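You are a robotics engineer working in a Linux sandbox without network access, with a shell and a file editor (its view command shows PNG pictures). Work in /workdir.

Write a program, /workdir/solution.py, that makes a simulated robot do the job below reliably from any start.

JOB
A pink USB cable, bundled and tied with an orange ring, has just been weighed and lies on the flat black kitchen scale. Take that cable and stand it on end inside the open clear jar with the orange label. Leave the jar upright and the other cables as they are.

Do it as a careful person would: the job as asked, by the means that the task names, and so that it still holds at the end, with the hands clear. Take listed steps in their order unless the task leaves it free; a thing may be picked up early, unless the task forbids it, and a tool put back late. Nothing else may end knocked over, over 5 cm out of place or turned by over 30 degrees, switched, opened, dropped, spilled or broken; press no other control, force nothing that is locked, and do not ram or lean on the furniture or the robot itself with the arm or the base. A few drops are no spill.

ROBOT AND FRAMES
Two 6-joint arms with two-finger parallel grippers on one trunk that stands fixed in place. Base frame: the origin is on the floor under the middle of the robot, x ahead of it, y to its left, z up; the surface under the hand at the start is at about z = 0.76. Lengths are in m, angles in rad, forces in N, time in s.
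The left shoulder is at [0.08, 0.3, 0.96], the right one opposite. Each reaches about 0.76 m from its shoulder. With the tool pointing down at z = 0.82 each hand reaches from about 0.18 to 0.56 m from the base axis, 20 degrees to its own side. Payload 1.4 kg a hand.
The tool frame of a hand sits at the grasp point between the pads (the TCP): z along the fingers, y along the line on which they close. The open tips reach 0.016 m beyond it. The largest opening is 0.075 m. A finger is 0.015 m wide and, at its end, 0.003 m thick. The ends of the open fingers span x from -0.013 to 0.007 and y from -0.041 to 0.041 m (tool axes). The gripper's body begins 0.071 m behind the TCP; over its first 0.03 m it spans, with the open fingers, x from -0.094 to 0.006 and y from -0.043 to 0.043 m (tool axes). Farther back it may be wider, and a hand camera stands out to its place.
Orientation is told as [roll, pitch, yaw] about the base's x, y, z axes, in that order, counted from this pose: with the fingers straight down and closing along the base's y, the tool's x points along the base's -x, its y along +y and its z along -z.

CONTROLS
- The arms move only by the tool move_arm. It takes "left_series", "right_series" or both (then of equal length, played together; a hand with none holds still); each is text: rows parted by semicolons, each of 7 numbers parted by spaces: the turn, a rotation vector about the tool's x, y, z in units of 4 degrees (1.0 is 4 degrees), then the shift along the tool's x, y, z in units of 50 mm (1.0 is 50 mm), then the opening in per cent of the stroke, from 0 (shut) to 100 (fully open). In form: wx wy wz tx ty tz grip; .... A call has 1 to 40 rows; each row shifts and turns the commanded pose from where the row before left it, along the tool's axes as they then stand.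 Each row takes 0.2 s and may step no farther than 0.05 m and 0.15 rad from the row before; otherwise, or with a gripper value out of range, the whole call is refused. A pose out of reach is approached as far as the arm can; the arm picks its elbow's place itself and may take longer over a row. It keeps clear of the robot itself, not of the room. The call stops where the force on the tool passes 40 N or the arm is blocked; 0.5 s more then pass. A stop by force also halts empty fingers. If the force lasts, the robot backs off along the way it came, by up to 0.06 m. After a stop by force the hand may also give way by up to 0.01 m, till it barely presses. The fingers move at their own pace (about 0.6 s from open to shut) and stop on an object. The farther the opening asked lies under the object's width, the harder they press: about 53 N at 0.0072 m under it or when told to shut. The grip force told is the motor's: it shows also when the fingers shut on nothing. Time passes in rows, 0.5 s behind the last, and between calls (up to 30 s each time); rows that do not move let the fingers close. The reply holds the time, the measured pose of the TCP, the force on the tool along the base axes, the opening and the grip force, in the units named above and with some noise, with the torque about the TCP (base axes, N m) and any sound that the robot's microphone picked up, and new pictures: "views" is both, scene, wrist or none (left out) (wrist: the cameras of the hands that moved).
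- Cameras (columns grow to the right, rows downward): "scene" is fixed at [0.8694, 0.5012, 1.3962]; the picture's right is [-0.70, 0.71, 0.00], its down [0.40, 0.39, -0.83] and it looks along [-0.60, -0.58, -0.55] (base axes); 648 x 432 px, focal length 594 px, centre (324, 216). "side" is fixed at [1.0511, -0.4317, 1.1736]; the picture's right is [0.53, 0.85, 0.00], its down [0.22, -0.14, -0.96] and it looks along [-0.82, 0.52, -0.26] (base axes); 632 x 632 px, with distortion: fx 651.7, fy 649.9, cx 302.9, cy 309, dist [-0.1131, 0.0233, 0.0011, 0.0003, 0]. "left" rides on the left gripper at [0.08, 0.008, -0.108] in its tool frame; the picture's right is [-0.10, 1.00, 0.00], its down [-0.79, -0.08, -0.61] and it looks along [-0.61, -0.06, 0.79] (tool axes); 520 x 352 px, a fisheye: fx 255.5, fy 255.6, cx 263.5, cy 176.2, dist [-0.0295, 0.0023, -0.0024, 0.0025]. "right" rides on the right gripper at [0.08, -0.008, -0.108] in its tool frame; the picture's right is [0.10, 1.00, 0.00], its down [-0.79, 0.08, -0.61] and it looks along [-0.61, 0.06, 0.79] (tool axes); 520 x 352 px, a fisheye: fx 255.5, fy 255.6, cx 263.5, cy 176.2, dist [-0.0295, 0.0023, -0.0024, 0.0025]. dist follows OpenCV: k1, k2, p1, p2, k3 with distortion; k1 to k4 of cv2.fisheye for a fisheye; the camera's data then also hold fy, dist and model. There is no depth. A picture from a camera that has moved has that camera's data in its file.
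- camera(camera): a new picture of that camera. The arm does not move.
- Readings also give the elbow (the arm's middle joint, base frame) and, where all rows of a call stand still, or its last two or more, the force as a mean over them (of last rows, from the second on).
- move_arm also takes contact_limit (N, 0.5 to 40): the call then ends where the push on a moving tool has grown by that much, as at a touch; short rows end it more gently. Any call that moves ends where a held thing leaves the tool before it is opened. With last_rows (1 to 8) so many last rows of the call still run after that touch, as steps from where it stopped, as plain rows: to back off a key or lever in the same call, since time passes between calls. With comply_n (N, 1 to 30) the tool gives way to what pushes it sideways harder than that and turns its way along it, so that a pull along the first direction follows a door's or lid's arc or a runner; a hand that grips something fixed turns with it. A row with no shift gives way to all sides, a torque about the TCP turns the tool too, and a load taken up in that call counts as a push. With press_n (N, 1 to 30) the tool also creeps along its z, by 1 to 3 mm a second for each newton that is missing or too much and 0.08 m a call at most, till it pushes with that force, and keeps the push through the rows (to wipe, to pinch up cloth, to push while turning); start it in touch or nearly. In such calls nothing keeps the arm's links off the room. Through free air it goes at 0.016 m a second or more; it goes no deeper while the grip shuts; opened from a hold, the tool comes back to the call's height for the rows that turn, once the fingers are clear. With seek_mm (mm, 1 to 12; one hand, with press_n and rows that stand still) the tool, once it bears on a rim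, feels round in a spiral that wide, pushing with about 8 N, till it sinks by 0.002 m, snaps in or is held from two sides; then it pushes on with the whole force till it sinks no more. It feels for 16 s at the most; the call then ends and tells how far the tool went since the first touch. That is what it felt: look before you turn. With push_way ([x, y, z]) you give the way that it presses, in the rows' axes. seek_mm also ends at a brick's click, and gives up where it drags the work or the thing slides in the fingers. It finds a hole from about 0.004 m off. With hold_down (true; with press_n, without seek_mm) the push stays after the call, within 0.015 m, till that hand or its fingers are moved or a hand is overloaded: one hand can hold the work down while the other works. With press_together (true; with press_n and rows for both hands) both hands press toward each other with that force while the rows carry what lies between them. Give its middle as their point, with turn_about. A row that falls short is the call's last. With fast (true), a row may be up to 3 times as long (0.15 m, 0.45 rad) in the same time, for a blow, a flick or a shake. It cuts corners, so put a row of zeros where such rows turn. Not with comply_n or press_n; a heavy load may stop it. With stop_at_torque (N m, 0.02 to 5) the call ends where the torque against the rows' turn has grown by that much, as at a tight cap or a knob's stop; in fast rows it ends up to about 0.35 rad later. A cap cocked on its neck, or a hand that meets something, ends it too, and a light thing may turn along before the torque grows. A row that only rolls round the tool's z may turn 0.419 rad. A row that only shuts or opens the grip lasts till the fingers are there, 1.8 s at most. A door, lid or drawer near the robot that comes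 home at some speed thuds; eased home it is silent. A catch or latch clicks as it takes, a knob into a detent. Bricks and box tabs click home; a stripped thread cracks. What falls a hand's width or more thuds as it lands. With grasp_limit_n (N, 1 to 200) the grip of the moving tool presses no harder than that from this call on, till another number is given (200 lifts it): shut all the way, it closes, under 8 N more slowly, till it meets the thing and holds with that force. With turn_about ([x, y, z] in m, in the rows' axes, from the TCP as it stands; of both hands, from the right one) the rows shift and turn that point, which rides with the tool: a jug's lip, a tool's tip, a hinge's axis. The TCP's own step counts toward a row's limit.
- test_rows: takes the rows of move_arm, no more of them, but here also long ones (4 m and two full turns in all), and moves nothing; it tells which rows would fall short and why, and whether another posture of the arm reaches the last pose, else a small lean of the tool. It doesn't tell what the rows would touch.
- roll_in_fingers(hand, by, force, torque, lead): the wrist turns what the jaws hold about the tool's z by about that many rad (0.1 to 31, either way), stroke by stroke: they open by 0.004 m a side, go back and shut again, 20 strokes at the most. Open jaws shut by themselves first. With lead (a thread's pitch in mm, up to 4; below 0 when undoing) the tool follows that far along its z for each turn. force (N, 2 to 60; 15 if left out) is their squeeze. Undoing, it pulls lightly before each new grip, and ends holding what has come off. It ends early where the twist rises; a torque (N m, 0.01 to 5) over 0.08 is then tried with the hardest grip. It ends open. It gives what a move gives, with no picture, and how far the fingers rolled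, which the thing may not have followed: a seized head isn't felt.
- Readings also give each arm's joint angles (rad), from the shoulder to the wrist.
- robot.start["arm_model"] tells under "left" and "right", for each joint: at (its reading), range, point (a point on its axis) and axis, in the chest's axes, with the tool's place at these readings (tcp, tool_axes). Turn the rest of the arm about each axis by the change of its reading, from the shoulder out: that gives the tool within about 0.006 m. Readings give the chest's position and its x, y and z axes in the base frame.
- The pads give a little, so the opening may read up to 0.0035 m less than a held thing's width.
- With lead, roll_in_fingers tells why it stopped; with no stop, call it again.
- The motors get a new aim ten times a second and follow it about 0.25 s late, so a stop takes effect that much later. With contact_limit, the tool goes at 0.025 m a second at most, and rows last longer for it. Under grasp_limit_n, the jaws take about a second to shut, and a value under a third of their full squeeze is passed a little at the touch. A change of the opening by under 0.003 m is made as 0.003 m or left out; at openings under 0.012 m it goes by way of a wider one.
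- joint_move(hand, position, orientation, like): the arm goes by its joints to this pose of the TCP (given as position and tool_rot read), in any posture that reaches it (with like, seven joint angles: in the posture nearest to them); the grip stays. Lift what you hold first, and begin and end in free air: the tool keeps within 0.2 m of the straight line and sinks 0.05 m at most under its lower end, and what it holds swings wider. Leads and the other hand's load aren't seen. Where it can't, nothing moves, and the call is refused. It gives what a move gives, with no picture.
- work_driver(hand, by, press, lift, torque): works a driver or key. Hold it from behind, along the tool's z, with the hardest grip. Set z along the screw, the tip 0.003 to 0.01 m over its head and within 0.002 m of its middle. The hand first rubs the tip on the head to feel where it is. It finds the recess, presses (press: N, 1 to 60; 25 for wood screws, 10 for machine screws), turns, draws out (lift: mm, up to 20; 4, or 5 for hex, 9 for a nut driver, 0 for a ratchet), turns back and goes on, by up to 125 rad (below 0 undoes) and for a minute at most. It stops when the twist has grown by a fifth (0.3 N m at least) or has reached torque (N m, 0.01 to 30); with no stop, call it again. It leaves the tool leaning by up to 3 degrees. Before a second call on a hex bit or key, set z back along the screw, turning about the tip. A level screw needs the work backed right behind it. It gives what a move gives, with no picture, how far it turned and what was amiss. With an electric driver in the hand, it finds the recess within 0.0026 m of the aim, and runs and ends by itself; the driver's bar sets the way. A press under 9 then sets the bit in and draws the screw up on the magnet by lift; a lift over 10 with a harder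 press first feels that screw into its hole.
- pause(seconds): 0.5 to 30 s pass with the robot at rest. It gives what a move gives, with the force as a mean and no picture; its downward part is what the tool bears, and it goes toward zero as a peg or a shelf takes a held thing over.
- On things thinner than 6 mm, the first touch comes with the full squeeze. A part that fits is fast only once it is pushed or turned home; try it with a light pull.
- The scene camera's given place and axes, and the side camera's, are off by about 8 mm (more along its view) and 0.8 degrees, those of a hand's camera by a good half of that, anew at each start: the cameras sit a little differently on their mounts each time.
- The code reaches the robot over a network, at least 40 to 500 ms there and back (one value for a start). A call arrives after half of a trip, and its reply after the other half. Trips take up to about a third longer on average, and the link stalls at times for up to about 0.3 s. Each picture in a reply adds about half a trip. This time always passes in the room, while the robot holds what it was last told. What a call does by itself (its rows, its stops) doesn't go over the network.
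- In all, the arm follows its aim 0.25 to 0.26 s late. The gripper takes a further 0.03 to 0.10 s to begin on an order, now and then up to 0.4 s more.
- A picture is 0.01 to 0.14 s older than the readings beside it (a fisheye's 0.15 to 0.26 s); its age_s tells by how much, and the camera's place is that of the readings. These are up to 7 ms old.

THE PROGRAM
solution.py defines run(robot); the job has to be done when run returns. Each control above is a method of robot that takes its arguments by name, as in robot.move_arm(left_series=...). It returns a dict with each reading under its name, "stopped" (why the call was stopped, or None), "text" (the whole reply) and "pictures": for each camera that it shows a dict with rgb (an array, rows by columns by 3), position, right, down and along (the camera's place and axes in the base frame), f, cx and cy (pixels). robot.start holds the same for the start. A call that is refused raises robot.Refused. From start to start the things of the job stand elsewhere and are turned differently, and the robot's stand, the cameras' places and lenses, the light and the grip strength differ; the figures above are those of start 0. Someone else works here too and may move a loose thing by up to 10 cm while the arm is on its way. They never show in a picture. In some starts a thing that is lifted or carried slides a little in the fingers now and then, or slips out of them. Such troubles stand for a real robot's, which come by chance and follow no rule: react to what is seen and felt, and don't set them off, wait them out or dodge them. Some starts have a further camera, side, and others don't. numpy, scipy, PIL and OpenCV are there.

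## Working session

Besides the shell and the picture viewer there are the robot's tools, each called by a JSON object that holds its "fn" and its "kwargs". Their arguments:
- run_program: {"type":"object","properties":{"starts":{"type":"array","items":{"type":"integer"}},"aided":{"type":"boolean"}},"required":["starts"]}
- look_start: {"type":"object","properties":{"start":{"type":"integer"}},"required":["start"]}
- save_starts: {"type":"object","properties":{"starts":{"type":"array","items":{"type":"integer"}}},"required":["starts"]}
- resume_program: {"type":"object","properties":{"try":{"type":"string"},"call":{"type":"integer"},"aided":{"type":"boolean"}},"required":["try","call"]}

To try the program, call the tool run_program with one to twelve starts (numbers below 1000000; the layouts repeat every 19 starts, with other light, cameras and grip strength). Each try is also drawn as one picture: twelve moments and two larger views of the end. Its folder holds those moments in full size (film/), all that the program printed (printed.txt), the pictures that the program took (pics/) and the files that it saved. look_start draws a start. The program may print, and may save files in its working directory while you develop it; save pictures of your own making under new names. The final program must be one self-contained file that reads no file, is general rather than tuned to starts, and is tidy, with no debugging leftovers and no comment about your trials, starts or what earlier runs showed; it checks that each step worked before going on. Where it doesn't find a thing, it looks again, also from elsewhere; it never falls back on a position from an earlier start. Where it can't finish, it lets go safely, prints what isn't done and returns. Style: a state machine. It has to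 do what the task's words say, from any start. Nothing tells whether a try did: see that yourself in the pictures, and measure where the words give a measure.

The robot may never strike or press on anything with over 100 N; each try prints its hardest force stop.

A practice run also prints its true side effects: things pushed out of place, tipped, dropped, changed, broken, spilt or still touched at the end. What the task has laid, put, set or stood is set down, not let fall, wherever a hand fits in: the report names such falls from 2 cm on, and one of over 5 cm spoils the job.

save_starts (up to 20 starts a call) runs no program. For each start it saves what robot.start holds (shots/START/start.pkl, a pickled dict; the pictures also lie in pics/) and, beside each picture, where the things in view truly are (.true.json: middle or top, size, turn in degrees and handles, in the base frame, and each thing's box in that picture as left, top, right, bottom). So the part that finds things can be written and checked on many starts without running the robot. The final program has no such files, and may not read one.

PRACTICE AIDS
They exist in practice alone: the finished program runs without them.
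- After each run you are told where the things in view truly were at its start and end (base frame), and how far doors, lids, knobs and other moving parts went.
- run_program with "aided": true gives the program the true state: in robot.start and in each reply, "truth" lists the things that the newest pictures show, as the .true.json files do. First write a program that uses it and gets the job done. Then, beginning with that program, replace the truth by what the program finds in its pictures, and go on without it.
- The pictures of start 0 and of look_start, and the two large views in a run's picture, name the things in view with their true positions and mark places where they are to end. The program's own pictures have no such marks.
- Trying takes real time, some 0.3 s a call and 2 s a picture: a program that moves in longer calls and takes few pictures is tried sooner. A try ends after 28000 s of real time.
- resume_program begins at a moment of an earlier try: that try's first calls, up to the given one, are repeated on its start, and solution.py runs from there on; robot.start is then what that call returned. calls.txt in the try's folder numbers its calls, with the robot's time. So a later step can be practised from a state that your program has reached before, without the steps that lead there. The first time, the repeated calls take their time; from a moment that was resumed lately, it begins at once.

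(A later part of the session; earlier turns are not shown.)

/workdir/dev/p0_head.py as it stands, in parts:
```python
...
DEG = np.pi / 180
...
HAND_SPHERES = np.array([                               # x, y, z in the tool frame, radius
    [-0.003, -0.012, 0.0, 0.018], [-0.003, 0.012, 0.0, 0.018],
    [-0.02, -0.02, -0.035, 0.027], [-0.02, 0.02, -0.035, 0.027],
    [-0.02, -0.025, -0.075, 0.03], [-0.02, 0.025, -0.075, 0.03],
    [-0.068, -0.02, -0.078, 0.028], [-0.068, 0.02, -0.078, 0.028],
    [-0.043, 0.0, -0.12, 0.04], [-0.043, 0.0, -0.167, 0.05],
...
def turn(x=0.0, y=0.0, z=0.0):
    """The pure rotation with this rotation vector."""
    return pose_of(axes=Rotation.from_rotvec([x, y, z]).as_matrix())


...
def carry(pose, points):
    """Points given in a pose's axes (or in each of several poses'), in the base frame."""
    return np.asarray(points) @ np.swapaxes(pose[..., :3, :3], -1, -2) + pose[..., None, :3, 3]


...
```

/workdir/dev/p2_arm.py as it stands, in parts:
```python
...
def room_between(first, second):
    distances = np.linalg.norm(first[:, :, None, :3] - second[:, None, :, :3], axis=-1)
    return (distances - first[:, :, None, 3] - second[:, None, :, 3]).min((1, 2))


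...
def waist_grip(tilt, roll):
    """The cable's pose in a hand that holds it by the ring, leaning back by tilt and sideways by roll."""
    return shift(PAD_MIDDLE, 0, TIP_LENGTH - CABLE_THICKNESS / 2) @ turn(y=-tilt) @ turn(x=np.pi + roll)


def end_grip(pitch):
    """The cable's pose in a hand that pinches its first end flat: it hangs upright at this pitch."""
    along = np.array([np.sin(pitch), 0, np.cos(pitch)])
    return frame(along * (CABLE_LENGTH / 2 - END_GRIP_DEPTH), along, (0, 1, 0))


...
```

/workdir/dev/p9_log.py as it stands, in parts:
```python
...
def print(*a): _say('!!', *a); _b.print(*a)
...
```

```bash
cd /workdir/dev; cat p3_job.py
```

```text
# ---------------------------------------------------------------- the job

class State(Enum):
    SURVEY = auto()
    REACH = auto()
    GRASP = auto()
    PRESENT = auto()
    TAKE_OVER = auto()
    CARRY = auto()
    LOWER = auto()
    RELEASE = auto()
    VERIFY = auto()
    RECOVER = auto()
    GIVE_UP = auto()
    DONE = auto()


class Job:
    """The state machine: each state is a method that returns the next state."""

    def __init__(self, robot):
        self.robot = robot
        readings = dict(robot.start)
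        self.arms = [Arm(robot, side, readings) for side in ("left", "right")]
        self.fixed_cameras = [name for name in ("scene", "side") if name in robot.start["pictures"]]
        self.jar = None         # the jar's pose
        self.cable = None       # the cable's pose where it last lay
        self.active = None      # the arm that has the cable or is fetching it
        self.grip = None        # the cable's pose, as planned, in the hand that is to take it
        self.taking = None      # the taker's pose in the cable's frame
        self.setbacks = 0
        for arm in self.arms:
            arm.trail.append(nudged(arm.pose, (-0.03, 0.0, JAR_HEIGHT - 0.02)))

    def run(self):
        state = State.SURVEY
        for _ in range(MOST_STEPS):
            if state in (State.DONE, State.GIVE_UP):
                break
            try:
                state = getattr(self, state.name.lower())()
            except (Setback, self.robot.Refused) as setback:
                print(f"{state.name}: {setback}")
                self.setbacks += 1
                state = State.RECOVER if self.setbacks <= MOST_SETBACKS else State.GIVE_UP
        self.finish(state is State.DONE)

    # ---- helpers

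    @property
    def other(self):
        return self.arms[self.active is self.arms[0]]

    def view(self, camera):
        return View(self.robot.camera(camera=camera)["pictures"][camera])

    def swing(self, arm, goal):
        arm.sweep(plan_swing(arm, goal, self.arms[arm is self.arms[0]], self.jar))

    def stand_by(self, arm, lookout=LOOKOUTS[0]):
        arm.back_out()
        if np.abs(arm.lookout(*lookout) - arm.pose).max() > 0.04:
            self.swing(arm, arm.lookout(*lookout))

    @staticmethod
    def jar_anywhere(view):
        return find_jar(view, np.r_[WORK_MIDDLE, TABLE_Z + JAR_HEIGHT], WORK_SPAN, by_label=True)

    def follow_jar(self):
        """Note the jar's place anew if the room's cameras or the idle hand's show that it has been moved."""
        for camera in self.fixed_cameras + [self.other.side]:
            found = self.jar_anywhere(self.view(camera))
            if found:
                if np.linalg.norm(found[0][:2, 3] - self.jar[:2, 3]) > 0.03:
                    self.jar = pose_of((*found[0][:2, 3], TABLE_Z + JAR_HEIGHT))
                return

    def sight_jar(self, view, span):
        """Fix the jar's pose in the active hand's own view; tells how far off it was (endless: unseen)."""
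        found = find_jar(view, self.jar[:3, 3], (span, span))
        if not found:
            return np.inf
        before, self.jar = self.jar, found[0]
        return np.linalg.norm(self.jar[:2, 3] - before[:2, 3])

    def sight_lying_cable(self, view):
        seen = sight_cable(view, self.cable, (0.02, 6 * DEG))
        if seen is None:
            raise Setback("the cable is not under the hand")
        self.cable = frame(seen[:3, 3], seen[:3, 0] * [1, 1, 0], UP)
        if self.active.solve(self.cable @ np.linalg.inv(self.grip))[1][0] < JOINT_ROOM:
            self.grip = choose_waist_grip(self.active, self.cable, self.jar)[1]
        return self.cable @ np.linalg.inv(self.grip)

    def sight_held_cable(self, view):
        """Note how the cable sits in the active hand now: it may have slid."""
        arm = self.active
        pinched_flat = abs(arm.held[1, 2]) > 0.7
        for slack in HOLDING_SLACKS:
            seen = sight_cable(view, arm.pose @ arm.held, slack, arm.pose[:3, 3] if pinched_flat else None)
            if seen is not None:
                arm.held = np.linalg.inv(arm.pose) @ seen
                return

    def next_with_cable(self):
        return State.CARRY if can_place(self.active, self.active.held, self.jar) else State.PRESENT

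    # ---- states

    def survey(self):
        """Find the jar and the cable with all cameras, from other places if need be."""
        for arm in self.arms:
            arm.back_out()
        for lookout in LOOKOUTS:
            for arm in self.arms:
                self.stand_by(arm, lookout)
            views = [self.view(camera) for camera in self.fixed_cameras + [arm.side for arm in self.arms]]
            jars = [(view, found) for view in views if (found := self.jar_anywhere(view))]
            if not jars:
                continue
            self.jar = pose_of((*agreed([found for _, found in jars])[:2, 3], TABLE_Z + JAR_HEIGHT))
            if self.active and self.active.held is not None:
                return self.next_with_cable()
            middle = np.r_[WORK_MIDDLE, SCALE_Z + CABLE_THICKNESS / 2]
            cable = agreed([found for view in views for found in lying_cables(view, middle, WORK_SPAN, 0.003)])
            if cable is not None:
                self.cable = cable
                return State.REACH
            if any(standing_share(view, found[0]) > STANDING_SHARE for view, found in jars):
                return State.DONE
        print("The cable or the jar is not to be seen.")
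        return State.GIVE_UP

    def reach(self):
        """Hover over the cable and find it in the hand's own camera."""
        for _ in range(4):
            arm, self.grip, self.cable = choose_pick(self.arms, self.cable, self.jar)
            self.active = arm
            self.stand_by(self.other)
            arm.opening = FULL_OPENING
            self.swing(arm, hover_pose(arm, self.cable @ np.linalg.inv(self.grip)))
            view = self.view(arm.side)
            expected = self.cable
            self.cable = agreed(lying_cables(view, expected[:3, 3], (0.13, 0.13), 0.002))
            if self.cable is None:
                self.cable = expected
                raise Setback("the cable is not under the hand")
            self.sight_lying_cable(view)
            if np.linalg.norm(self.cable[:2, 3] - expected[:2, 3]) < 0.035 and abs(self.cable[:3, 0] @ expected[:3, 0]) > 0.96:
                self.follow_jar()
                picker, self.grip, self.cable = choose_pick(self.arms, self.cable, self.jar)
                if picker is arm and self.cable[:3, 0] @ expected[:3, 0] > 0:
                    return State.GRASP
        raise Setback("the hand does not settle over the cable")

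    def grasp(self):
        """Set the finger tips down beside the ring, shut them and lift."""
        arm = self.active
        goal = self.cable @ np.linalg.inv(self.grip)
        arm.trail = [hover_pose(arm, goal)]
        arm.opening = 0.055
        arm.glide(nudged(goal, 0.035 * UP))
        goal = self.sight_lying_cable(self.view(arm.side))
        arm.glide(nudged(goal, 0.017 * UP), tolerance=0.003)
        for _ in range(3):
            if not arm.feel_down(0.05):
                raise Setback("there is nothing under the finger tips")
            goal = self.sight_lying_cable(self.view(arm.side))
            miss = goal[:3, 3] - arm.pose[:3, 3]
            if np.linalg.norm(miss[:2]) < 0.008 and miss[2] > -0.012:
                break
            arm.glide(nudged(arm.pose, 0.012 * UP), tolerance=0.006)
            arm.glide(nudged(goal, (0.012 - miss[2]) * UP), tolerance=0.003)
        else:
            raise Setback("the finger tips do not get beside the ring")
        arm.ease_off()
        arm.grip(0.034)
        arm.feel_down(0.008)
        arm.ease_off()
        held = np.linalg.inv(arm.pose) @ self.cable
        arm.grip(0.0)
        if not WAIST_GAP[0] < arm.gap < WAIST_GAP[1]:
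            arm.grip(0.055)
            raise Setback("the fingers did not shut on the cable's waist")
        arm.held = shift(y=-held[1, 3]) @ held
        arm.back_out()
        return State.PRESENT

    def present(self):
        """Hold the cable's free end out to the other hand, low over the table."""
        giver, taker = self.active, self.other
        self.stand_by(taker)
        self.follow_jar()
        self.grip = taking_grip(taker, self.jar)
        spot = np.array([self.cable[0, 3] - 0.03, 0.7 * self.cable[1, 3], MEETING_Z])
        giving, self.taking = choose_meeting(giver, taker, self.grip, spot, self.jar)
        self.swing(giver, giving)
        self.sight_held_cable(self.view(giver.side))
        taker.opening = 0.065
        self.swing(taker, giver.pose @ giver.held @ self.taking @ shift(z=-TAKING_STANDOFFS[0]))
        return State.TAKE_OVER

    def take_over(self):
        """Guide the other hand onto the cable's end by its own camera, and pass the cable on."""
        giver, taker = self.active, self.other
        cable = giver.pose @ giver.held
        taker.trail = [taker.pose]
        for standoff, slack in zip(TAKING_STANDOFFS, TAKING_SLACKS):
            taker.glide(cable @ self.taking @ shift(z=-standoff))
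            cable = sight_cable(self.view(taker.side), cable, slack, ring_shows=False)
            if cable is None:
                raise Setback("the taking hand does not see the cable")
        taker.glide(cable @ self.taking, tolerance=0.003)
        held = np.linalg.inv(taker.pose) @ cable @ self.taking @ self.grip
        taker.grip(0.0)
        if not FLAT_GAP[0] < taker.gap < FLAT_GAP[1]:
            taker.grip(0.065)
            raise Setback("the fingers did not shut on the cable's end")
        taker.held, taker.trail = frame(held[:3, 3] * [1, 0, 1], held[:3, 0] * [1, 0, 1], (0, 1, 0)), []
        self.active = taker
        giver.trail = [giver.pose @ shift(z=-0.06)]
        giver.grip(0.055)
        self.stand_by(giver)
        self.sight_held_cable(self.view(taker.side))
        return self.next_with_cable()

    def carry(self):
        """Hang the cable over the jar's mouth."""
        arm = self.active
        self.stand_by(self.other)
        self.follow_jar()
        for standoff in JAR_STANDOFFS:
            self.swing(arm, hanging_pose(arm, arm.held, self.jar, 0.04, standoff))
            view = self.view(arm.side)
            self.sight_held_cable(view)
            if np.isfinite(self.sight_jar(view, 0.13)):
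                break
        else:
            raise Setback("the hand's camera does not show the jar")
        for _ in range(3):
            if not can_place(arm, arm.held, self.jar):
                return State.PRESENT
            arm.glide(hanging_pose(arm, arm.held, self.jar, 0.025), tolerance=0.006)
            view = self.view(arm.side)
            self.sight_held_cable(view)
            if self.sight_jar(view, 0.04) < 0.012:
                return State.LOWER
        raise Setback("the cable does not settle over the jar")

    def lower(self):
        """Let the cable down through the mouth until it stands on the floor."""
        arm = self.active
        arm.glide(hanging_pose(arm, arm.held, self.jar, 0.018))
        arm.trail = [hanging_pose(arm, arm.held, self.jar, 0.035)]
        if arm.feel_down(0.035):
            raise Setback("the cable meets the jar's rim")
        for height in (-0.06, -0.085):
            arm.glide(hanging_pose(arm, arm.held, self.jar, height), tolerance=0.003)
            if self.sight_jar(self.view(arm.side), 0.02) > 0.02:
                raise Setback("the jar's mouth is not round the cable")
        arm.trail.append(hanging_pose(arm, arm.held, self.jar, -0.06))
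        arm.glide(hanging_pose(arm, arm.held, self.jar, 0.025 - JAR_DEPTH), tolerance=0.003)
        if not arm.feel_down(0.05):
            raise Setback("the cable finds no floor")
        if foot_of(np.linalg.inv(self.jar) @ arm.pose @ arm.held)[2] > 0.018 - JAR_DEPTH:
            raise Setback("the hand is held up before the cable stands")
        return State.RELEASE

    def release(self):
        arm = self.active
        arm.ease_off()
        arm.grip(arm.gap + 0.01)
        arm.back_out()
        return State.VERIFY

    def verify(self):
        """See that the jar stands upright with the cable in it."""
        arm = self.active
        self.swing(arm, hanging_pose(arm, end_grip(HANGING_PITCHES[0]), self.jar, 0.0, 0.08))
        view = self.view(arm.side)
        found = find_jar(view, self.jar[:3, 3], (0.04, 0.04))
        return State.DONE if found and standing_share(view, found[0]) > STANDING_SHARE else State.SURVEY

    def recover(self):
        """Note what the hands still hold, and back them out of tight spots."""
        for arm in self.arms:
            arm.take_stock()
        for arm in self.arms:
            arm.back_out()
        return State.SURVEY

    def lay_back(self, arm):
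        """Put the cable down where it lay."""
        self.swing(arm, choose_laying(arm, self.cable[:3, 3], self.jar))
        arm.trail = [arm.pose]
        if not arm.feel_down(2 * HOVER_HEIGHT):
            raise Setback("there is nothing to put the cable on")
        arm.ease_off()
        arm.grip(arm.gap + 0.02)

    def finish(self, done):
        """Leave both hands empty and clear, and say how the job stands."""
        for arm in self.arms:
            try:
                arm.take_stock()
                arm.back_out()
                if arm.held is not None:
                    self.lay_back(arm)
                self.stand_by(arm)
            except (Setback, self.robot.Refused) as setback:
                print(f"The {arm.side} hand is not put away: {setback}")
        print("Done: the cable stands in the jar." if done else "Not done: the cable is not seen standing in the jar.")


def run(robot):
    Job(robot).run()
```

```bash
cd /workdir/dev; cat p8_fault.py p9_log.py build.sh t8.py t6.py an.py vw.py sm.sh
```

```text
# ======== development only: injected faults
import os as _os, re as _re, builtins as _bi
_FAULTS = FAULT_LIST
def _drop(arm):
    for g in (45, 0): arm.readings.update(arm.robot.move_arm(**{arm.side + '_series': '; '.join([f'0 0 0 0 0 0 {g}'] * 3)}, views='none'))
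def _install(robot):
    m = _re.search(r'start(\d+)', _os.getcwd())
    k = int(m.group(1)) if m else int(np.asarray(robot.start['pictures']['scene']['rgb']).sum())
    fault = _FAULTS[k % len(_FAULTS)]; rng = np.random.default_rng(k); done = []
    print('FAULT', fault, bool(m))
    def once(name):
        if fault == name and not done: done.append(1); return True
    def off():
        a = rng.uniform(0, 2 * np.pi); return 0.1 * np.array([np.cos(a), np.sin(a), 0])
    def wrap(cls, name, before=None, after=None):
        f = getattr(cls, name)
        def g(self, *a, **kw):
            if before: before(self, *a)
            r = f(self, *a, **kw)
            if after: after(self, *a)
            return r
        setattr(cls, name, g)
    def b_reach(j):
        if once('cable_off'): j.cable = nudged(j.cable @ turn(z=rng.uniform(-0.6, 0.6)), off())
        if fault == 'no_side': j.fixed_cameras = ['scene']
    def b_present(j):
        if once('drop_lift'): _drop(j.active)
        if once('slide_waist'): j.active.held = j.active.held @ shift(rng.choice([-0.012, 0.012])) @ turn(y=rng.choice([-0.3, 0.3]))
    def b_take(j):
        if once('drop_meet'): _drop(j.active)
    def b_carry(j):
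        if once('drop_taken'): _drop(j.active)
        if once('slide_end'): j.active.held = turn(y=rng.choice([-0.25, 0.25])) @ j.active.held @ shift(rng.choice([-0.012, 0.012]))
        if fault == 'give_up': j.setbacks = 99; raise Setback('injected')
        if once('drop_way'):
            a = j.active; j.swing(a, nudged(a.pose, (-0.1, rng.uniform(0.05, 0.1), 0.01))); _drop(a)
        if once('drop_left'):
            a = j.active; j.swing(a, nudged(pitched(0.0, rng.uniform(-0.3, 0.9)), (0.42, j.jar[1, 3] + 0.19, 0.89))); _drop(a)
        if once('jar_off'):
            j.jar = nudged(j.jar, off()); j.follow_jar = lambda: None
    def b_lower(j):
        if once('drop_over'): _drop(j.active)
        if once('jar_late'): j.jar = nudged(j.jar, 0.5 * off())
    def b_grasp(j):
        if once('cable_late'): j.cable = nudged(j.cable, 0.35 * off())
    for n, b in dict(reach=b_reach, present=b_present, take_over=b_take, carry=b_carry, lower=b_lower, grasp=b_grasp).items(): wrap(Job, n, b)
_run0 = run
def run(robot):
    _install(robot); _run0(robot)


# ======== development logging (not part of the final program)
import pickle, time as _time
np.set_printoptions(precision=3, suppress=True, linewidth=200)
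import builtins as _b
_F = open('trace.txt', 'w')
def _say(*a): _b.print(*a, file=_F, flush=True)
def print(*a): _say('!!', *a); _b.print(*a)
EXTRA = False
_LOG = []; _S = {'state': '', 'truth': {}, 'job': None}
def _truth(o):
    t = o.get('truth')
    if t:
        t = t['things'] if isinstance(t, dict) else t
        _S['truth'] = {x['name']: x for x in t}
        c, j = _S['truth'].get('pink tied USB cable'), _S['truth'].get('clear cable jar')
        return f"cable {c and (c['centre'], c['yaw'], c['foot_top_z'])} jar {j and (j['centre'], j['tilt'])}"
    return ''
def _mm(v): return np.round(np.asarray(v) * 1000).astype(int)
def _local(view, P):
    a = [a for a in _S['job'].arms if a.side == view.name]
    if not a or P is None: return ''
    H = np.linalg.inv(a[0].pose) @ P
    return f"tool {_mm(H[:3, 3])} ax {H[:3, 0]}"
def _view(self, camera):
    o = self.robot.camera(camera=camera); V = View(o['pictures'][camera]); V.name = camera; V.n = len(_LOG)
    _LOG.append(dict(state=_S['state'], cam=camera, pic=o['pictures'][camera], truth=o.get('truth'), calls=[], poses={a.side: a.pose for a in self.arms}))
    _say(f"  #{V.n} {camera} {_truth(o)}")
    return V
Job.view = _view
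def _wrap(name, fmt):
    f = globals()[name]
    def g(view, *a, **k):
        a = a + tuple(k.values()); r = f(view, *a); _LOG[view.n]['calls'].append((name, a, r)); _say(f"     {name}#{view.n}: {fmt(view, a, r)}"); return r
    globals()[name] = g
_wrap('sight_cable', lambda v, a, r: None if r is None else f"{r[:3, 3]} moved {_mm(r[:3, 3] - a[0][:3, 3])} {_local(v, r)}")
_wrap('lying_cables', lambda v, a, r: [(p[:3, 3], round(s, 2)) for p, s in r])
_wrap('find_jar', lambda v, a, r: r and f"{r[0][:3, 3]} up {r[0][:2, 2]} score {r[1]:.2f}")
_wrap('standing_share', lambda v, a, r: round(float(r), 2))
def _state(name):
    f = getattr(Job, name)
    def g(self, *a):
        _S['state'] = name; _S['job'] = self; _say(f"== {name} t={self.arms[0].readings['time']}"); return f(self, *a)
    setattr(Job, name, g)
for _n in 'survey reach grasp present take_over carry lower release verify recover finish'.split(): _state(_n)
def _move(name):
    f = getattr(Arm, name)
    def g(self, *a, **k):
        t0 = self.readings['time']; p0 = self.pose
        try:
            r = f(self, *a, **k); return r
        finally:
            goal = a[0] if name == 'glide' else self.forward(a[0][-1:])[0][0] if name == 'sweep' else None
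            e = f"err {_mm(self.pose[:3, 3] - goal[:3, 3])} {np.degrees(np.linalg.norm(rotation_between(self.pose, goal))):.0f}d" if goal is not None else f"{a} went {_mm(self.pose[:3, 3] - p0[:3, 3])} F {self.readings.get(self.side + '_mean force')}"
            _say(f"   {self.side[0]} {name} {self.readings['time'] - t0:.1f}s {self.pose[:3, 3]} {e} gap {self.gap}" + (f" q {np.round(np.degrees(self.angles)).astype(int)}" if name == 'sweep' else ''))
            if EXTRA and _S['state'] == 'lower' and name == 'feel_down' and a[0] == 0.05: _view(_S['job'], _S['job'].fixed_cameras[-1])
    setattr(Arm, name, g)
for _n in 'glide sweep feel_down grip'.split(): _move(_n)
def run(robot):
    try: Job(robot).run()
    finally: pickle.dump(_LOG, open('log.pkl', 'wb'))
#!/bin/bash
# build.sh [final | fault "a b c"]
cd /workdir/dev
cat p0_head.py p1_see.py p2_arm.py p3_job.py > ../solution.py
[ "$1" != final ] && cat p9_log.py >> ../solution.py
[ "$1" = fault ] && sed "s/FAULT_LIST/'$2'.split()/" p8_fault.py >> ../solution.py
python3 -m py_compile ../solution.py && wc -l ../solution.py
"""re-run the take-over looks as a chain, with the hidden-ring model"""
from vw import *
import sys
from multiprocessing import Pool
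def one(f):
    L=pickle.load(open(f,'rb'));out=f.split('/')[2];prev=None;res=[]
    for n,e in enumerate(L):
        for name,a,old in e['calls']:
            if name=='sight_cable' and e['state']=='take_over' and a[1] in TAKING_SLACKS:
                k=TAKING_SLACKS.index(a[1]);exp=a[0] if k==0 or prev is None else prev
                new=sight_cable(View(e['pic']),exp,a[1],ring_shows=False);prev=new
                if new is None: out+=f" [{n} None/{old is None}]"
                elif old is None: out+=f" [{n} ok/oldNone]"
                else:
                    d=1000*(np.linalg.inv(old)@new)[:3,3];out+=f" {np.round(d).astype(int)}"
                    res.append((k,np.linalg.norm(new[:3,3]-exp[:3,3]),np.linalg.norm(old[:3,3]-a[0][:3,3]),np.linalg.norm(d)))
    return out,res
R=Pool(2).map(one,sorted(glob.glob('../runs/01[0-3]*/log.pkl')))
for o,r in R:
    if 'None' in o or any(x[3]>5 for x in r): print(o[:200])
A=np.array([x for o,r in R for x in r])
for k in range(3): print(k,'step new',np.percentile(A[A[:,0]==k,1]*1000,[50,90,100]),'old',np.percentile(A[A[:,0]==k,2]*1000,[50,90,100]))
from vw import *
from collections import defaultdict
D=defaultdict(list)
for f in sorted(glob.glob('../runs/01[0-3]*/log.pkl')):
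    L=pickle.load(open(f,'rb'))
    for i,e in enumerate(L):
        full='013_start36' in f and i>=17
        if e['state']!='survey' and not (e['state']=='carry' and e['cam'] in('left','right')): continue
        if full and i>24: break
        for n,a,r in e['calls']:
            if n=='find_jar' and r and e['state']=='survey': D[e['cam'],full].append(round(float(standing_share(View(e['pic']),r[0])),2))
for k in sorted(D): print(k,len(D[k]),np.percentile(D[k],[0,50,90,100]))
"""an.py PREFIX...: moves of things, slides, margins"""
import sys,re
from vw import *
def th(e,n):
    t=e['truth']
    if not t: return None
    t=t['things'] if isinstance(t,dict) else t
    r=[k for k in t if k['name']==n]; return r[0] if r else None
for pre in sys.argv[1:]:
  for f in sorted(glob.glob(f'../runs/{pre}*/log.pkl')):
    L=pickle.load(open(f,'rb'));tr=open(f.replace('log.pkl','trace.txt')).read()
    out=f.split('/')[2]
    c0=[th(e,'pink tied USB cable') for e in L if e['state'] in('survey','reach','grasp')];c0=[c for c in c0 if c]
    js=[th(e,'clear cable jar') for e in L];js=[j for j in js if j]
    if c0: out+=f" cmove {np.round(1000*(np.array(c0[-1]['centre'])-c0[0]['centre'])).astype(int)} jmove {np.round(1000*(np.array(js[-1]['centre'])-js[0]['centre']))[:2].astype(int)}"
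    out+=' gaps '+' '.join(re.findall(r'grip .*\(0.0,\).* gap (\S+)',tr))
    hs=[]
    for e in L:
        for n,a,r in e['calls']:
            if n=='sight_cable' and e['state'] in('present','take_over','carry'):
                hs.append('None' if r is None else str(int(1000*np.linalg.norm(r[:3,3]-a[0][:3,3]))))
    out+=' moved '+','.join(hs)
    h=[np.linalg.inv(e['poses'][e['cam']])@r for e in L if e['state']=='carry' for n,a,r in e['calls'] if n=='sight_cable' and r is not None]
    if h: out+=f" held {np.round(h[-1][:3,3]*1000).astype(int)} {np.degrees(np.arcsin(h[-1][0,0])):.0f}d"
    sc=[r[1] for e in L if e['state'] in('carry','lower','verify') and e['cam'] in('left','right') for n,a,r in e['calls'] if n=='find_jar' and r]
    if sc: out+=f" jar>={min(sc):.2f}"
    lc=[[round(s,2) for p,s in r] for e in L if e['state']=='reach' for n,a,r in e['calls'] if n=='lying_cables']
    out+=f" lc {lc} sh {[round(float(r),2) for e in L for n,a,r in e['calls'] if n=='standing_share']}"
    print(out,'; '.join(x[:90] for x in re.findall(r'!! (.*)',tr) if not x.startswith('Done')))
"""vw.py RUN cols n n n ...  : logged pictures with re-run sightings (p = also pink map, f = full frame)"""
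import pickle,sys,glob
exec(open('p0_head.py').read()+open('p1_see.py').read())
from mont import mont
np.set_printoptions(precision=3,suppress=True,linewidth=170)
def load(r): return pickle.load(open(glob.glob(f'../runs/{r}*/log.pkl')[0],'rb'))
def mark(im,V,pts,col,r=3):
    for p in V.project(np.asarray(pts)): cv2.circle(im,tuple(int(round(v)) for v in p),r,col,1)
def panel(e,n,flags,rerun=True):
    V=View(e['pic']);im=V.rgb.astype(np.uint8)[:,:,::-1].copy();pk=cv2.cvtColor((V.pink*255).astype(np.uint8),cv2.COLOR_GRAY2BGR);pk[...,0]=np.maximum(pk[...,0],0);pk[...,2]=np.maximum(pk[...,2],(V.orange*255).astype(np.uint8))
    X=[[x,0,0] for x in(-.0585,0,.0585)]
    for name,a,r in e['calls']:
        if name=='sight_cable':
            if 'r' in flags:
                r=sight_cable(V,*a);H=r is not None and e['cam'] in e['poses'] and np.linalg.inv(e['poses'][e['cam']])@r
                print(n,None if r is None else (np.round(H[:3,3]*1000),H[:3,0]))
            mark(im,V,carry(a[0],X),(255,100,0))
            if r is not None: mark(im,V,carry(r,X),(0,255,0),2)
        if name=='find_jar':
            if 'r' in flags: r=find_jar(V,*a);print(n,r and (r[0][:3,3],r[1]))
            if r: mark(im,V,carry(r[0],np.vstack([circle(*c,24) for c in JAR_NECK+JAR_FLOOR])),(0,255,255),1)
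        if name=='lying_cables':
            for P,s in r: mark(im,V,carry(P,X),(0,0,255),4)
    if 'f' not in flags and V.fisheye: im,pk=im[0:290,130:400].copy(),pk[0:290,130:400]
    cv2.putText(im,str(n),(3,15),0,0.5,(0,255,255),1)
    return [im,pk] if 'p' in flags else [im]
if __name__=='__main__':
    flags=sys.argv[1];cols=int(sys.argv[2]);ims=[]
    for x in sys.argv[3:]:
        if x.startswith('r'): L=load(x[1:]);continue
        ims+=panel(L[int(x)],x,flags)
    mont(ims,'/workdir/v/a.png',cols,1600//cols)
#!/bin/bash
# sm.sh RUNPREFIX : setbacks and grips per run
for d in /workdir/runs/$1*; do echo "$(basename $d): gaps $(grep -E 'grip .*\(0.0,\)' $d/trace.txt | sed 's/.*gap //' | tr '\n' ' ') $(grep '!!' $d/trace.txt | grep -v Done | cut -c1-110 | tr '\n' ';')"; done
```

```bash
cd /workdir; ls runs | tail -30; cat runs/013_start35/printed.txt; cat runs/013_start36/printed.txt; cat runs/013_start33/printed.txt
```

```text
011_start19
011_start20
011_start21
011_start22
011_start23
011_start24
011_start25
011_start26
011_start27
011_start28
012_start1001
012_start11204
012_start123408
012_start23405
012_start2502
012_start345609
012_start40506
012_start567810
012_start7303
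012_start77707
012_start789011
012_start901212
013_start32
013_start33
013_start34
013_start35
013_start36
013_start37
013_start38
013_start39
FAULT drop_left True
CARRY: the cable has slipped out of the left hand
TAKE_OVER: the fingers did not shut on the cable's end
TAKE_OVER: the fingers did not shut on the cable's end
TAKE_OVER: the fingers did not shut on the cable's end
TAKE_OVER: the fingers did not shut on the cable's end
TAKE_OVER: the fingers did not shut on the cable's end
TAKE_OVER: the fingers did not shut on the cable's end
TAKE_OVER: the fingers did not shut on the cable's end
TAKE_OVER: the fingers did not shut on the cable's end
TAKE_OVER: the fingers did not shut on the cable's end
TAKE_OVER: the fingers did not shut on the cable's end
Not done: the cable is not seen standing in the jar.
FAULT drop_over True
LOWER: the cable has slipped out of the left hand
REACH: no hand can get at the cable
REACH: no hand can get at the cable
REACH: no hand can get at the cable
REACH: no hand can get at the cable
REACH: no hand can get at the cable
REACH: no hand can get at the cable
REACH: no hand can get at the cable
REACH: no hand can get at the cable
REACH: no hand can get at the cable
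REACH: no hand can get at the cable
Not done: the cable is not seen standing in the jar.
FAULT drop_meet True
TAKE_OVER: the taking hand does not see the cable
TAKE_OVER: the taking hand does not see the cable
Done: the cable stands in the jar.
```

```bash
cd /workdir; sed -n '/CARRY: the cable has slipped/,$p' runs/013_start35/trace.txt | cut -c1-170 | head -90
```

```text
!! CARRY: the cable has slipped out of the left hand
== recover t=73.0
== survey t=73.0
   l sweep 1.7s [0.367 0.269 1.039] err [-3 -1 -1] 1d gap 0.0 q [  1 -11 105  55  74 -24]
  #15 scene cable ([0.454, 0.296, 0.779], 167.0, [0.76, 0.798]) jar ([0.426, 0.137, 0.828], 0)
  #16 side cable ([0.454, 0.296, 0.779], 167.0, [0.76, 0.798]) jar ([0.426, 0.137, 0.828], 0)
  #17 left cable ([0.454, 0.296, 0.779], 167.0, [0.76, 0.798]) jar ([0.426, 0.137, 0.828], 0)
  #18 right cable ([0.454, 0.296, 0.779], 167.0, [0.76, 0.798]) jar ([0.426, 0.137, 0.828], 0)
     find_jar#15: [0.442 0.117 0.91 ] up [-0.021 -0.014] score 0.35
     find_jar#16: None
     find_jar#17: [0.429 0.139 0.907] up [-0.05  -0.026] score 0.76
     find_jar#18: None
     lying_cables#15: [(array([0.464, 0.286, 0.784]), 0.83)]
     lying_cables#16: []
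     lying_cables#17: []
     lying_cables#18: []
== reach t=74.7
   l sweep 4.1s [0.442 0.289 0.87 ] err [1 2 1] 1d gap 0.0749 q [  3  39  77  66  90 -13]
  #19 left cable ([0.454, 0.296, 0.779], 167.0, [0.76, 0.798]) jar ([0.426, 0.137, 0.828], 0)
     lying_cables#19: [(array([0.454, 0.294, 0.784]), 0.81)]
     sight_cable#19: [0.454 0.294 0.782] moved [ 0  0 -3] tool [-13   9  88] ax [ 0.998 -0.032  0.047]
  #20 scene cable ([0.454, 0.296, 0.779], 167.0, [0.76, 0.798]) jar ([0.426, 0.137, 0.828], 0)
     find_jar#20: [0.442 0.118 0.909] up [-0.021 -0.011] score 0.35
== grasp t=78.8
   l glide 2.3s [0.45  0.292 0.829] err [ 0 -3  2] 0d gap 0.055
  #21 left cable ([0.454, 0.296, 0.779], 167.0, [0.76, 0.798]) jar ([0.426, 0.137, 0.828], 0)
     sight_cable#21: [0.453 0.296 0.78 ] moved [-2  2 -1] tool [-4  3 48] ax [ 0.997 -0.004  0.082]
   l glide 2.3s [0.449 0.298 0.807] err [0 2 0] 0d gap 0.055
   l feel_down 8.6s [0.449 0.298 0.775] (0.05,) went [  0   0 -31] F [-0.21, -0.52, 4.57] gap 0.055
  #22 left cable ([0.454, 0.296, 0.779], 167.0, [0.76, 0.798]) jar ([0.426, 0.137, 0.828], 0)
     sight_cable#22: [0.45  0.295 0.781] moved [-2  0  1] tool [-2 -3 -6] ax [ 0.992 -0.003  0.13 ]
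   l grip 1.4s [0.449 0.3   0.775] (0.034,) went [0 2 0] F [-1.93, 0.07, 2.36] gap 0.0339
   l feel_down 1.3s [0.45  0.3   0.775] (0.008,) went [0 0 0] F [-2.12, -0.4, 3.65] gap 0.0339
   l grip 1.3s [0.45  0.3   0.775] (0.0,) went [0 0 0] F [-1.01, -0.24, 1.93] gap 0.0125
   l glide 3.2s [0.43  0.295 0.867] err [-1  0  0] 0d gap 0.0125
== present t=101.4
  #23 scene cable ([0.434, 0.296, 0.869], 167.0, [0.85, 0.888]) jar ([0.426, 0.137, 0.828], 0)
     find_jar#23: [0.443 0.116 0.911] up [-0.019 -0.013] score 0.35
   l sweep 6.3s [0.408 0.206 0.957] err [2 0 2] 1d gap 0.0125 q [ -9  21 103  63  47  84]
  #24 left cable ([0.412, 0.205, 0.953], -82.0, [0.9, 1.006]) jar ([0.426, 0.137, 0.828], 0)
     sight_cable#24: [0.407 0.206 0.958] moved [-1 -5 -1] tool [ 1  1 -1] ax [0.997 0.032 0.075]
   r sweep 3.9s [0.374 0.109 1.028] err [-1 -5 -2] 1d gap 0.0647 q [44 16 96 15 75 60]
== take_over t=111.6
   r glide 1.0s [0.377 0.115 1.032] err [1 1 1] 0d gap 0.0647
  #25 right cable ([0.412, 0.205, 0.953], -82.0, [0.9, 1.006]) jar ([0.426, 0.137, 0.828], 0)
     sight_cable#25: [0.398 0.203 0.97 ] moved [-9 -3 11] tool [ 21   6 107] ax [-0.456  0.063 -0.888]
   r glide 2.3s [0.381 0.136 1.031] err [-1  1  1] 0d gap 0.0647
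  #26 right cable ([0.412, 0.205, 0.953], -82.0, [0.9, 1.006]) jar ([0.426, 0.137, 0.828], 0)
     sight_cable#26: [0.398 0.205 0.968] moved [ 0  2 -2] tool [17 -1 94] ax [-0.412 -0.022 -0.911]
   r glide 2.4s [0.39  0.156 1.012] err [0 1 1] 0d gap 0.0647
  #27 right cable ([0.412, 0.205, 0.953], -82.0, [0.9, 1.006]) jar ([0.426, 0.137, 0.828], 0)
     sight_cable#27: [0.398 0.205 0.968] moved [ 0 -1  0] tool [16 -2 65] ax [-0.422 -0.002 -0.907]
   r glide 1.5s [0.4   0.174 0.991] err [-1 -1 -1] 0d gap 0.0647
   r grip 1.4s [0.401 0.174 0.99 ] (0.0,) went [ 1  0 -1] F [-3.25, -4.02, -0.09] gap 0.0316
   r grip 1.4s [0.402 0.175 0.992] (0.065,) went [1 1 1] F [-1.39, -2.4, 0.17] gap 0.0647
!! TAKE_OVER: the fingers did not shut on the cable's end
== recover t=121.6
   r glide 1.9s [0.376 0.115 1.023] err [ 2  6 -6] 0d gap 0.0647
== survey t=123.5
   l sweep 6.0s [0.37  0.268 1.043] err [ 0 -2  3] 1d gap 0.0121 q [  0 -11 104  55  73 -24]
   r sweep 3.7s [ 0.373 -0.272  1.042] err [ 4 -2  2] 0d gap 0.0647 q [ -1 -10 103  55  73 -26]
  #28 scene cable ([0.374, 0.265, 1.029], 153.0, [0.982, 1.077]) jar ([0.426, 0.137, 0.828], 0)
  #29 side cable ([0.374, 0.265, 1.029], 153.0, [0.982, 1.077]) jar ([0.426, 0.137, 0.828], 0)
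  #30 left cable ([0.374, 0.265, 1.029], 153.0, [0.982, 1.077]) jar ([0.426, 0.137, 0.828], 0)
  #31 right cable ([0.374, 0.265, 1.029], 153.0, [0.982, 1.077]) jar ([0.426, 0.137, 0.828], 0)
     find_jar#28: [0.441 0.119 0.908] up [-0.019 -0.011] score 0.35
     find_jar#29: None
     find_jar#30: [0.428 0.137 0.906] up [-0.052 -0.027] score 0.71
     find_jar#31: None
== present t=133.2
  #32 scene cable ([0.374, 0.265, 1.029], 153.0, [0.982, 1.077]) jar ([0.426, 0.137, 0.828], 0)
     find_jar#32: [0.441 0.119 0.907] up [-0.022 -0.013] score 0.35
   l sweep 9.0s [0.404 0.212 0.955] err [-3  0 -1] 2d gap 0.0121 q [-10  20 104  62  47  84]
  #33 left cable ([0.409, 0.206, 0.949], -80.0, [0.894, 1.004]) jar ([0.426, 0.137, 0.828], 0)
     sight_cable#33: [0.403 0.207 0.955] moved [ 0 -5 -2] tool [3 1 3] ax [0.999 0.03  0.018]
   r sweep 3.9s [0.367 0.116 1.035] err [-9 -3  2] 1d gap 0.0647 q [45 18 89 23 76 59]
== take_over t=146.1
   r glide 1.9s [0.377 0.121 1.035] err [2 2 2] 0d gap 0.0647
  #34 right cable ([0.409, 0.206, 0.949], -80.0, [0.894, 1.004]) jar ([0.426, 0.137, 0.828], 0)
     sight_cable#34: [0.401 0.208 0.961] moved [-2  1  6] tool [ 19   1 115] ax [-0.443  0.019 -0.896]
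   r glide 2.3s [0.387 0.143 1.023] err [1 2 1] 0d gap 0.0647
  #35 right cable ([0.409, 0.206, 0.949], -80.0, [0.894, 1.004]) jar ([0.426, 0.137, 0.828], 0)
     sight_cable#35: [0.399 0.209 0.961] moved [-2  1  0] tool [20 -1 89] ax [-0.425  0.003 -0.905]
   r glide 2.4s [0.394 0.161 1.008] err [1 1 2] 0d gap 0.0647
  #36 right cable ([0.41, 0.206, 0.949], -79.0, [0.894, 1.004]) jar ([0.426, 0.137, 0.828], 0)
     sight_cable#36: [0.4   0.208 0.961] moved [ 1 -1  1] tool [17 -3 64] ax [-0.424  0.027 -0.905]
   r glide 1.4s [0.404 0.181 0.99 ] err [1 1 2] 0d gap 0.0647
   r grip 1.5s [0.404 0.178 0.988] (0.0,) went [ 0 -3 -3] F [-0.59, -1.98, 0.45] gap 0.032
   r grip 1.4s [0.405 0.18  0.989] (0.065,) went [1 2 1] F [0.59, -0.41, 1.16] gap 0.0647
!! TAKE_OVER: the fingers did not shut on the cable's end
```

```bash
cd /workdir; sed -n '/LOWER: the cable has slipped/,$p' runs/013_start36/trace.txt | cut -c1-200 | head -30; cd dev; python3 t6.py
```

```text
!! LOWER: the cable has slipped out of the left hand
== recover t=79.1
== survey t=79.1
   l sweep 2.9s [0.371 0.27  1.042] err [1 0 2] 1d gap 0.0 q [  0 -10 103  56  73 -25]
  #17 scene cable ([0.449, 0.022, 0.821], 1.0, [0.763, 0.879]) jar ([0.445, 0.021, 0.828], 0)
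  #18 side cable ([0.449, 0.022, 0.821], 1.0, [0.763, 0.879]) jar ([0.445, 0.021, 0.828], 0)
  #19 left cable ([0.449, 0.022, 0.821], 1.0, [0.763, 0.879]) jar ([0.445, 0.021, 0.828], 0)
  #20 right cable ([0.449, 0.022, 0.821], 1.0, [0.763, 0.879]) jar ([0.445, 0.021, 0.828], 0)
     find_jar#17: [0.452 0.02  0.899] up [ 0.003 -0.004] score 0.65
     find_jar#18: None
     find_jar#19: [0.426 0.026 0.894] up [-0.05  -0.055] score 0.40
     find_jar#20: [0.433 0.017 0.875] up [0.029 0.035] score 0.60
     lying_cables#17: []
     lying_cables#18: [(array([0.395, 0.093, 0.784]), 0.71)]
     lying_cables#19: [(array([ 0.452, -0.009,  0.784]), 0.73)]
     lying_cables#20: []
== reach t=82.0
!! REACH: no hand can get at the cable
== recover t=82.0
== survey t=82.0
  #21 scene cable ([0.449, 0.022, 0.821], 1.0, [0.763, 0.879]) jar ([0.445, 0.021, 0.828], 0)
  #22 side cable ([0.449, 0.022, 0.821], 1.0, [0.763, 0.879]) jar ([0.445, 0.021, 0.828], 0)
  #23 left cable ([0.449, 0.022, 0.821], 1.0, [0.763, 0.879]) jar ([0.445, 0.021, 0.828], 0)
  #24 right cable ([0.449, 0.022, 0.821], 1.0, [0.763, 0.879]) jar ([0.445, 0.021, 0.828], 0)
     find_jar#21: [0.451 0.019 0.898] up [ 0.004 -0.005] score 0.65
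     find_jar#22: None
     find_jar#23: [0.427 0.026 0.893] up [-0.054 -0.057] score 0.43
     find_jar#24: [0.433 0.017 0.875] up [0.029 0.035] score 0.60
     lying_cables#21: []
     lying_cables#22: [(array([0.395, 0.093, 0.784]), 0.71)]
('left', False) 56 [0.02  0.06  0.445 0.62 ]
('left', True) 2 [0.96  0.965 0.969 0.97 ]
('right', False) 16 [0.03 0.31 0.47 0.48]
('right', True) 2 [0.91  0.915 0.919 0.92 ]
('scene', False) 54 [0.    0.315 0.605 0.79 ]
('scene', True) 2 [0.9   0.905 0.909 0.91 ]
('side', False) 35 [0.14  0.35  0.526 0.56 ]
```

```bash
cd /workdir/dev; cat > /tmp/hh.py <<'E'
exec(open('p0_head.py').read()+open('p1_see.py').read()+open('p2_arm.py').read())
def sph(P): return np.column_stack([carry(P,HAND_SPHERES[:,:3]),HAND_SPHERES[:,3]])[None]
for name,held in [('waist12',waist_grip(12*DEG,0)),('waist32',waist_grip(32*DEG,0)),('waist-8',waist_grip(-8*DEG,0)),('waist12r22',waist_grip(12*DEG,22*DEG)),('waist32r22',waist_grip(32*DEG,22*DEG)),('edge12',waist_grip(12*DEG,0)@turn(x=np.pi/2)),('edge-8',waist_grip(-8*DEG,0)@turn(x=np.pi/2)),('edge32',waist_grip(32*DEG,0)@turn(x=np.pi/2)),('end25',end_grip(25*DEG)),('end45',end_grip(45*DEG))]:
    out=name
    for p in (25,35,45):
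        for flip in (turn(z=np.pi), turn(y=np.pi)):
            T=held@flip@np.linalg.inv(end_grip(p*DEG))
            out+=f"  {p}:{1000*room_between(sph(np.eye(4))[:,2:],sph(T)[:,2:])[0]:.0f}/{1000*room_between(sph(np.eye(4))[:,4:],sph(T)[:,4:])[0]:.0f}"
    print(out)
E
python3 /tmp/hh.py
```

```text
waist12  25:53/70  25:53/70  35:53/71  35:53/71  45:51/72  45:51/72
waist32  25:63/108  25:63/108  35:63/107  35:63/107  45:61/106  45:61/106
waist-8  25:30/30  25:30/30  35:33/33  35:33/33  45:37/37  45:37/37
waist12r22  25:53/78  25:52/67  35:52/83  35:53/62  45:51/88  45:51/57
waist32r22  25:63/114  25:63/105  35:63/117  35:63/100  45:62/114  45:62/94
edge12  25:56/83  25:3/3  35:58/99  35:-20/-20  45:60/114  45:-43/-43
edge-8  25:37/37  25:-30/-30  35:47/55  35:-16/-16  45:50/71  45:-35/-35
edge32  25:65/124  25:53/53  35:66/132  35:30/30  45:67/133  45:7/7
end25  25:103/171  25:103/161  35:103/170  35:103/140  45:102/167  45:103/118
end45  25:102/167  25:103/118  35:103/167  35:95/95  45:102/165  45:73/73
```

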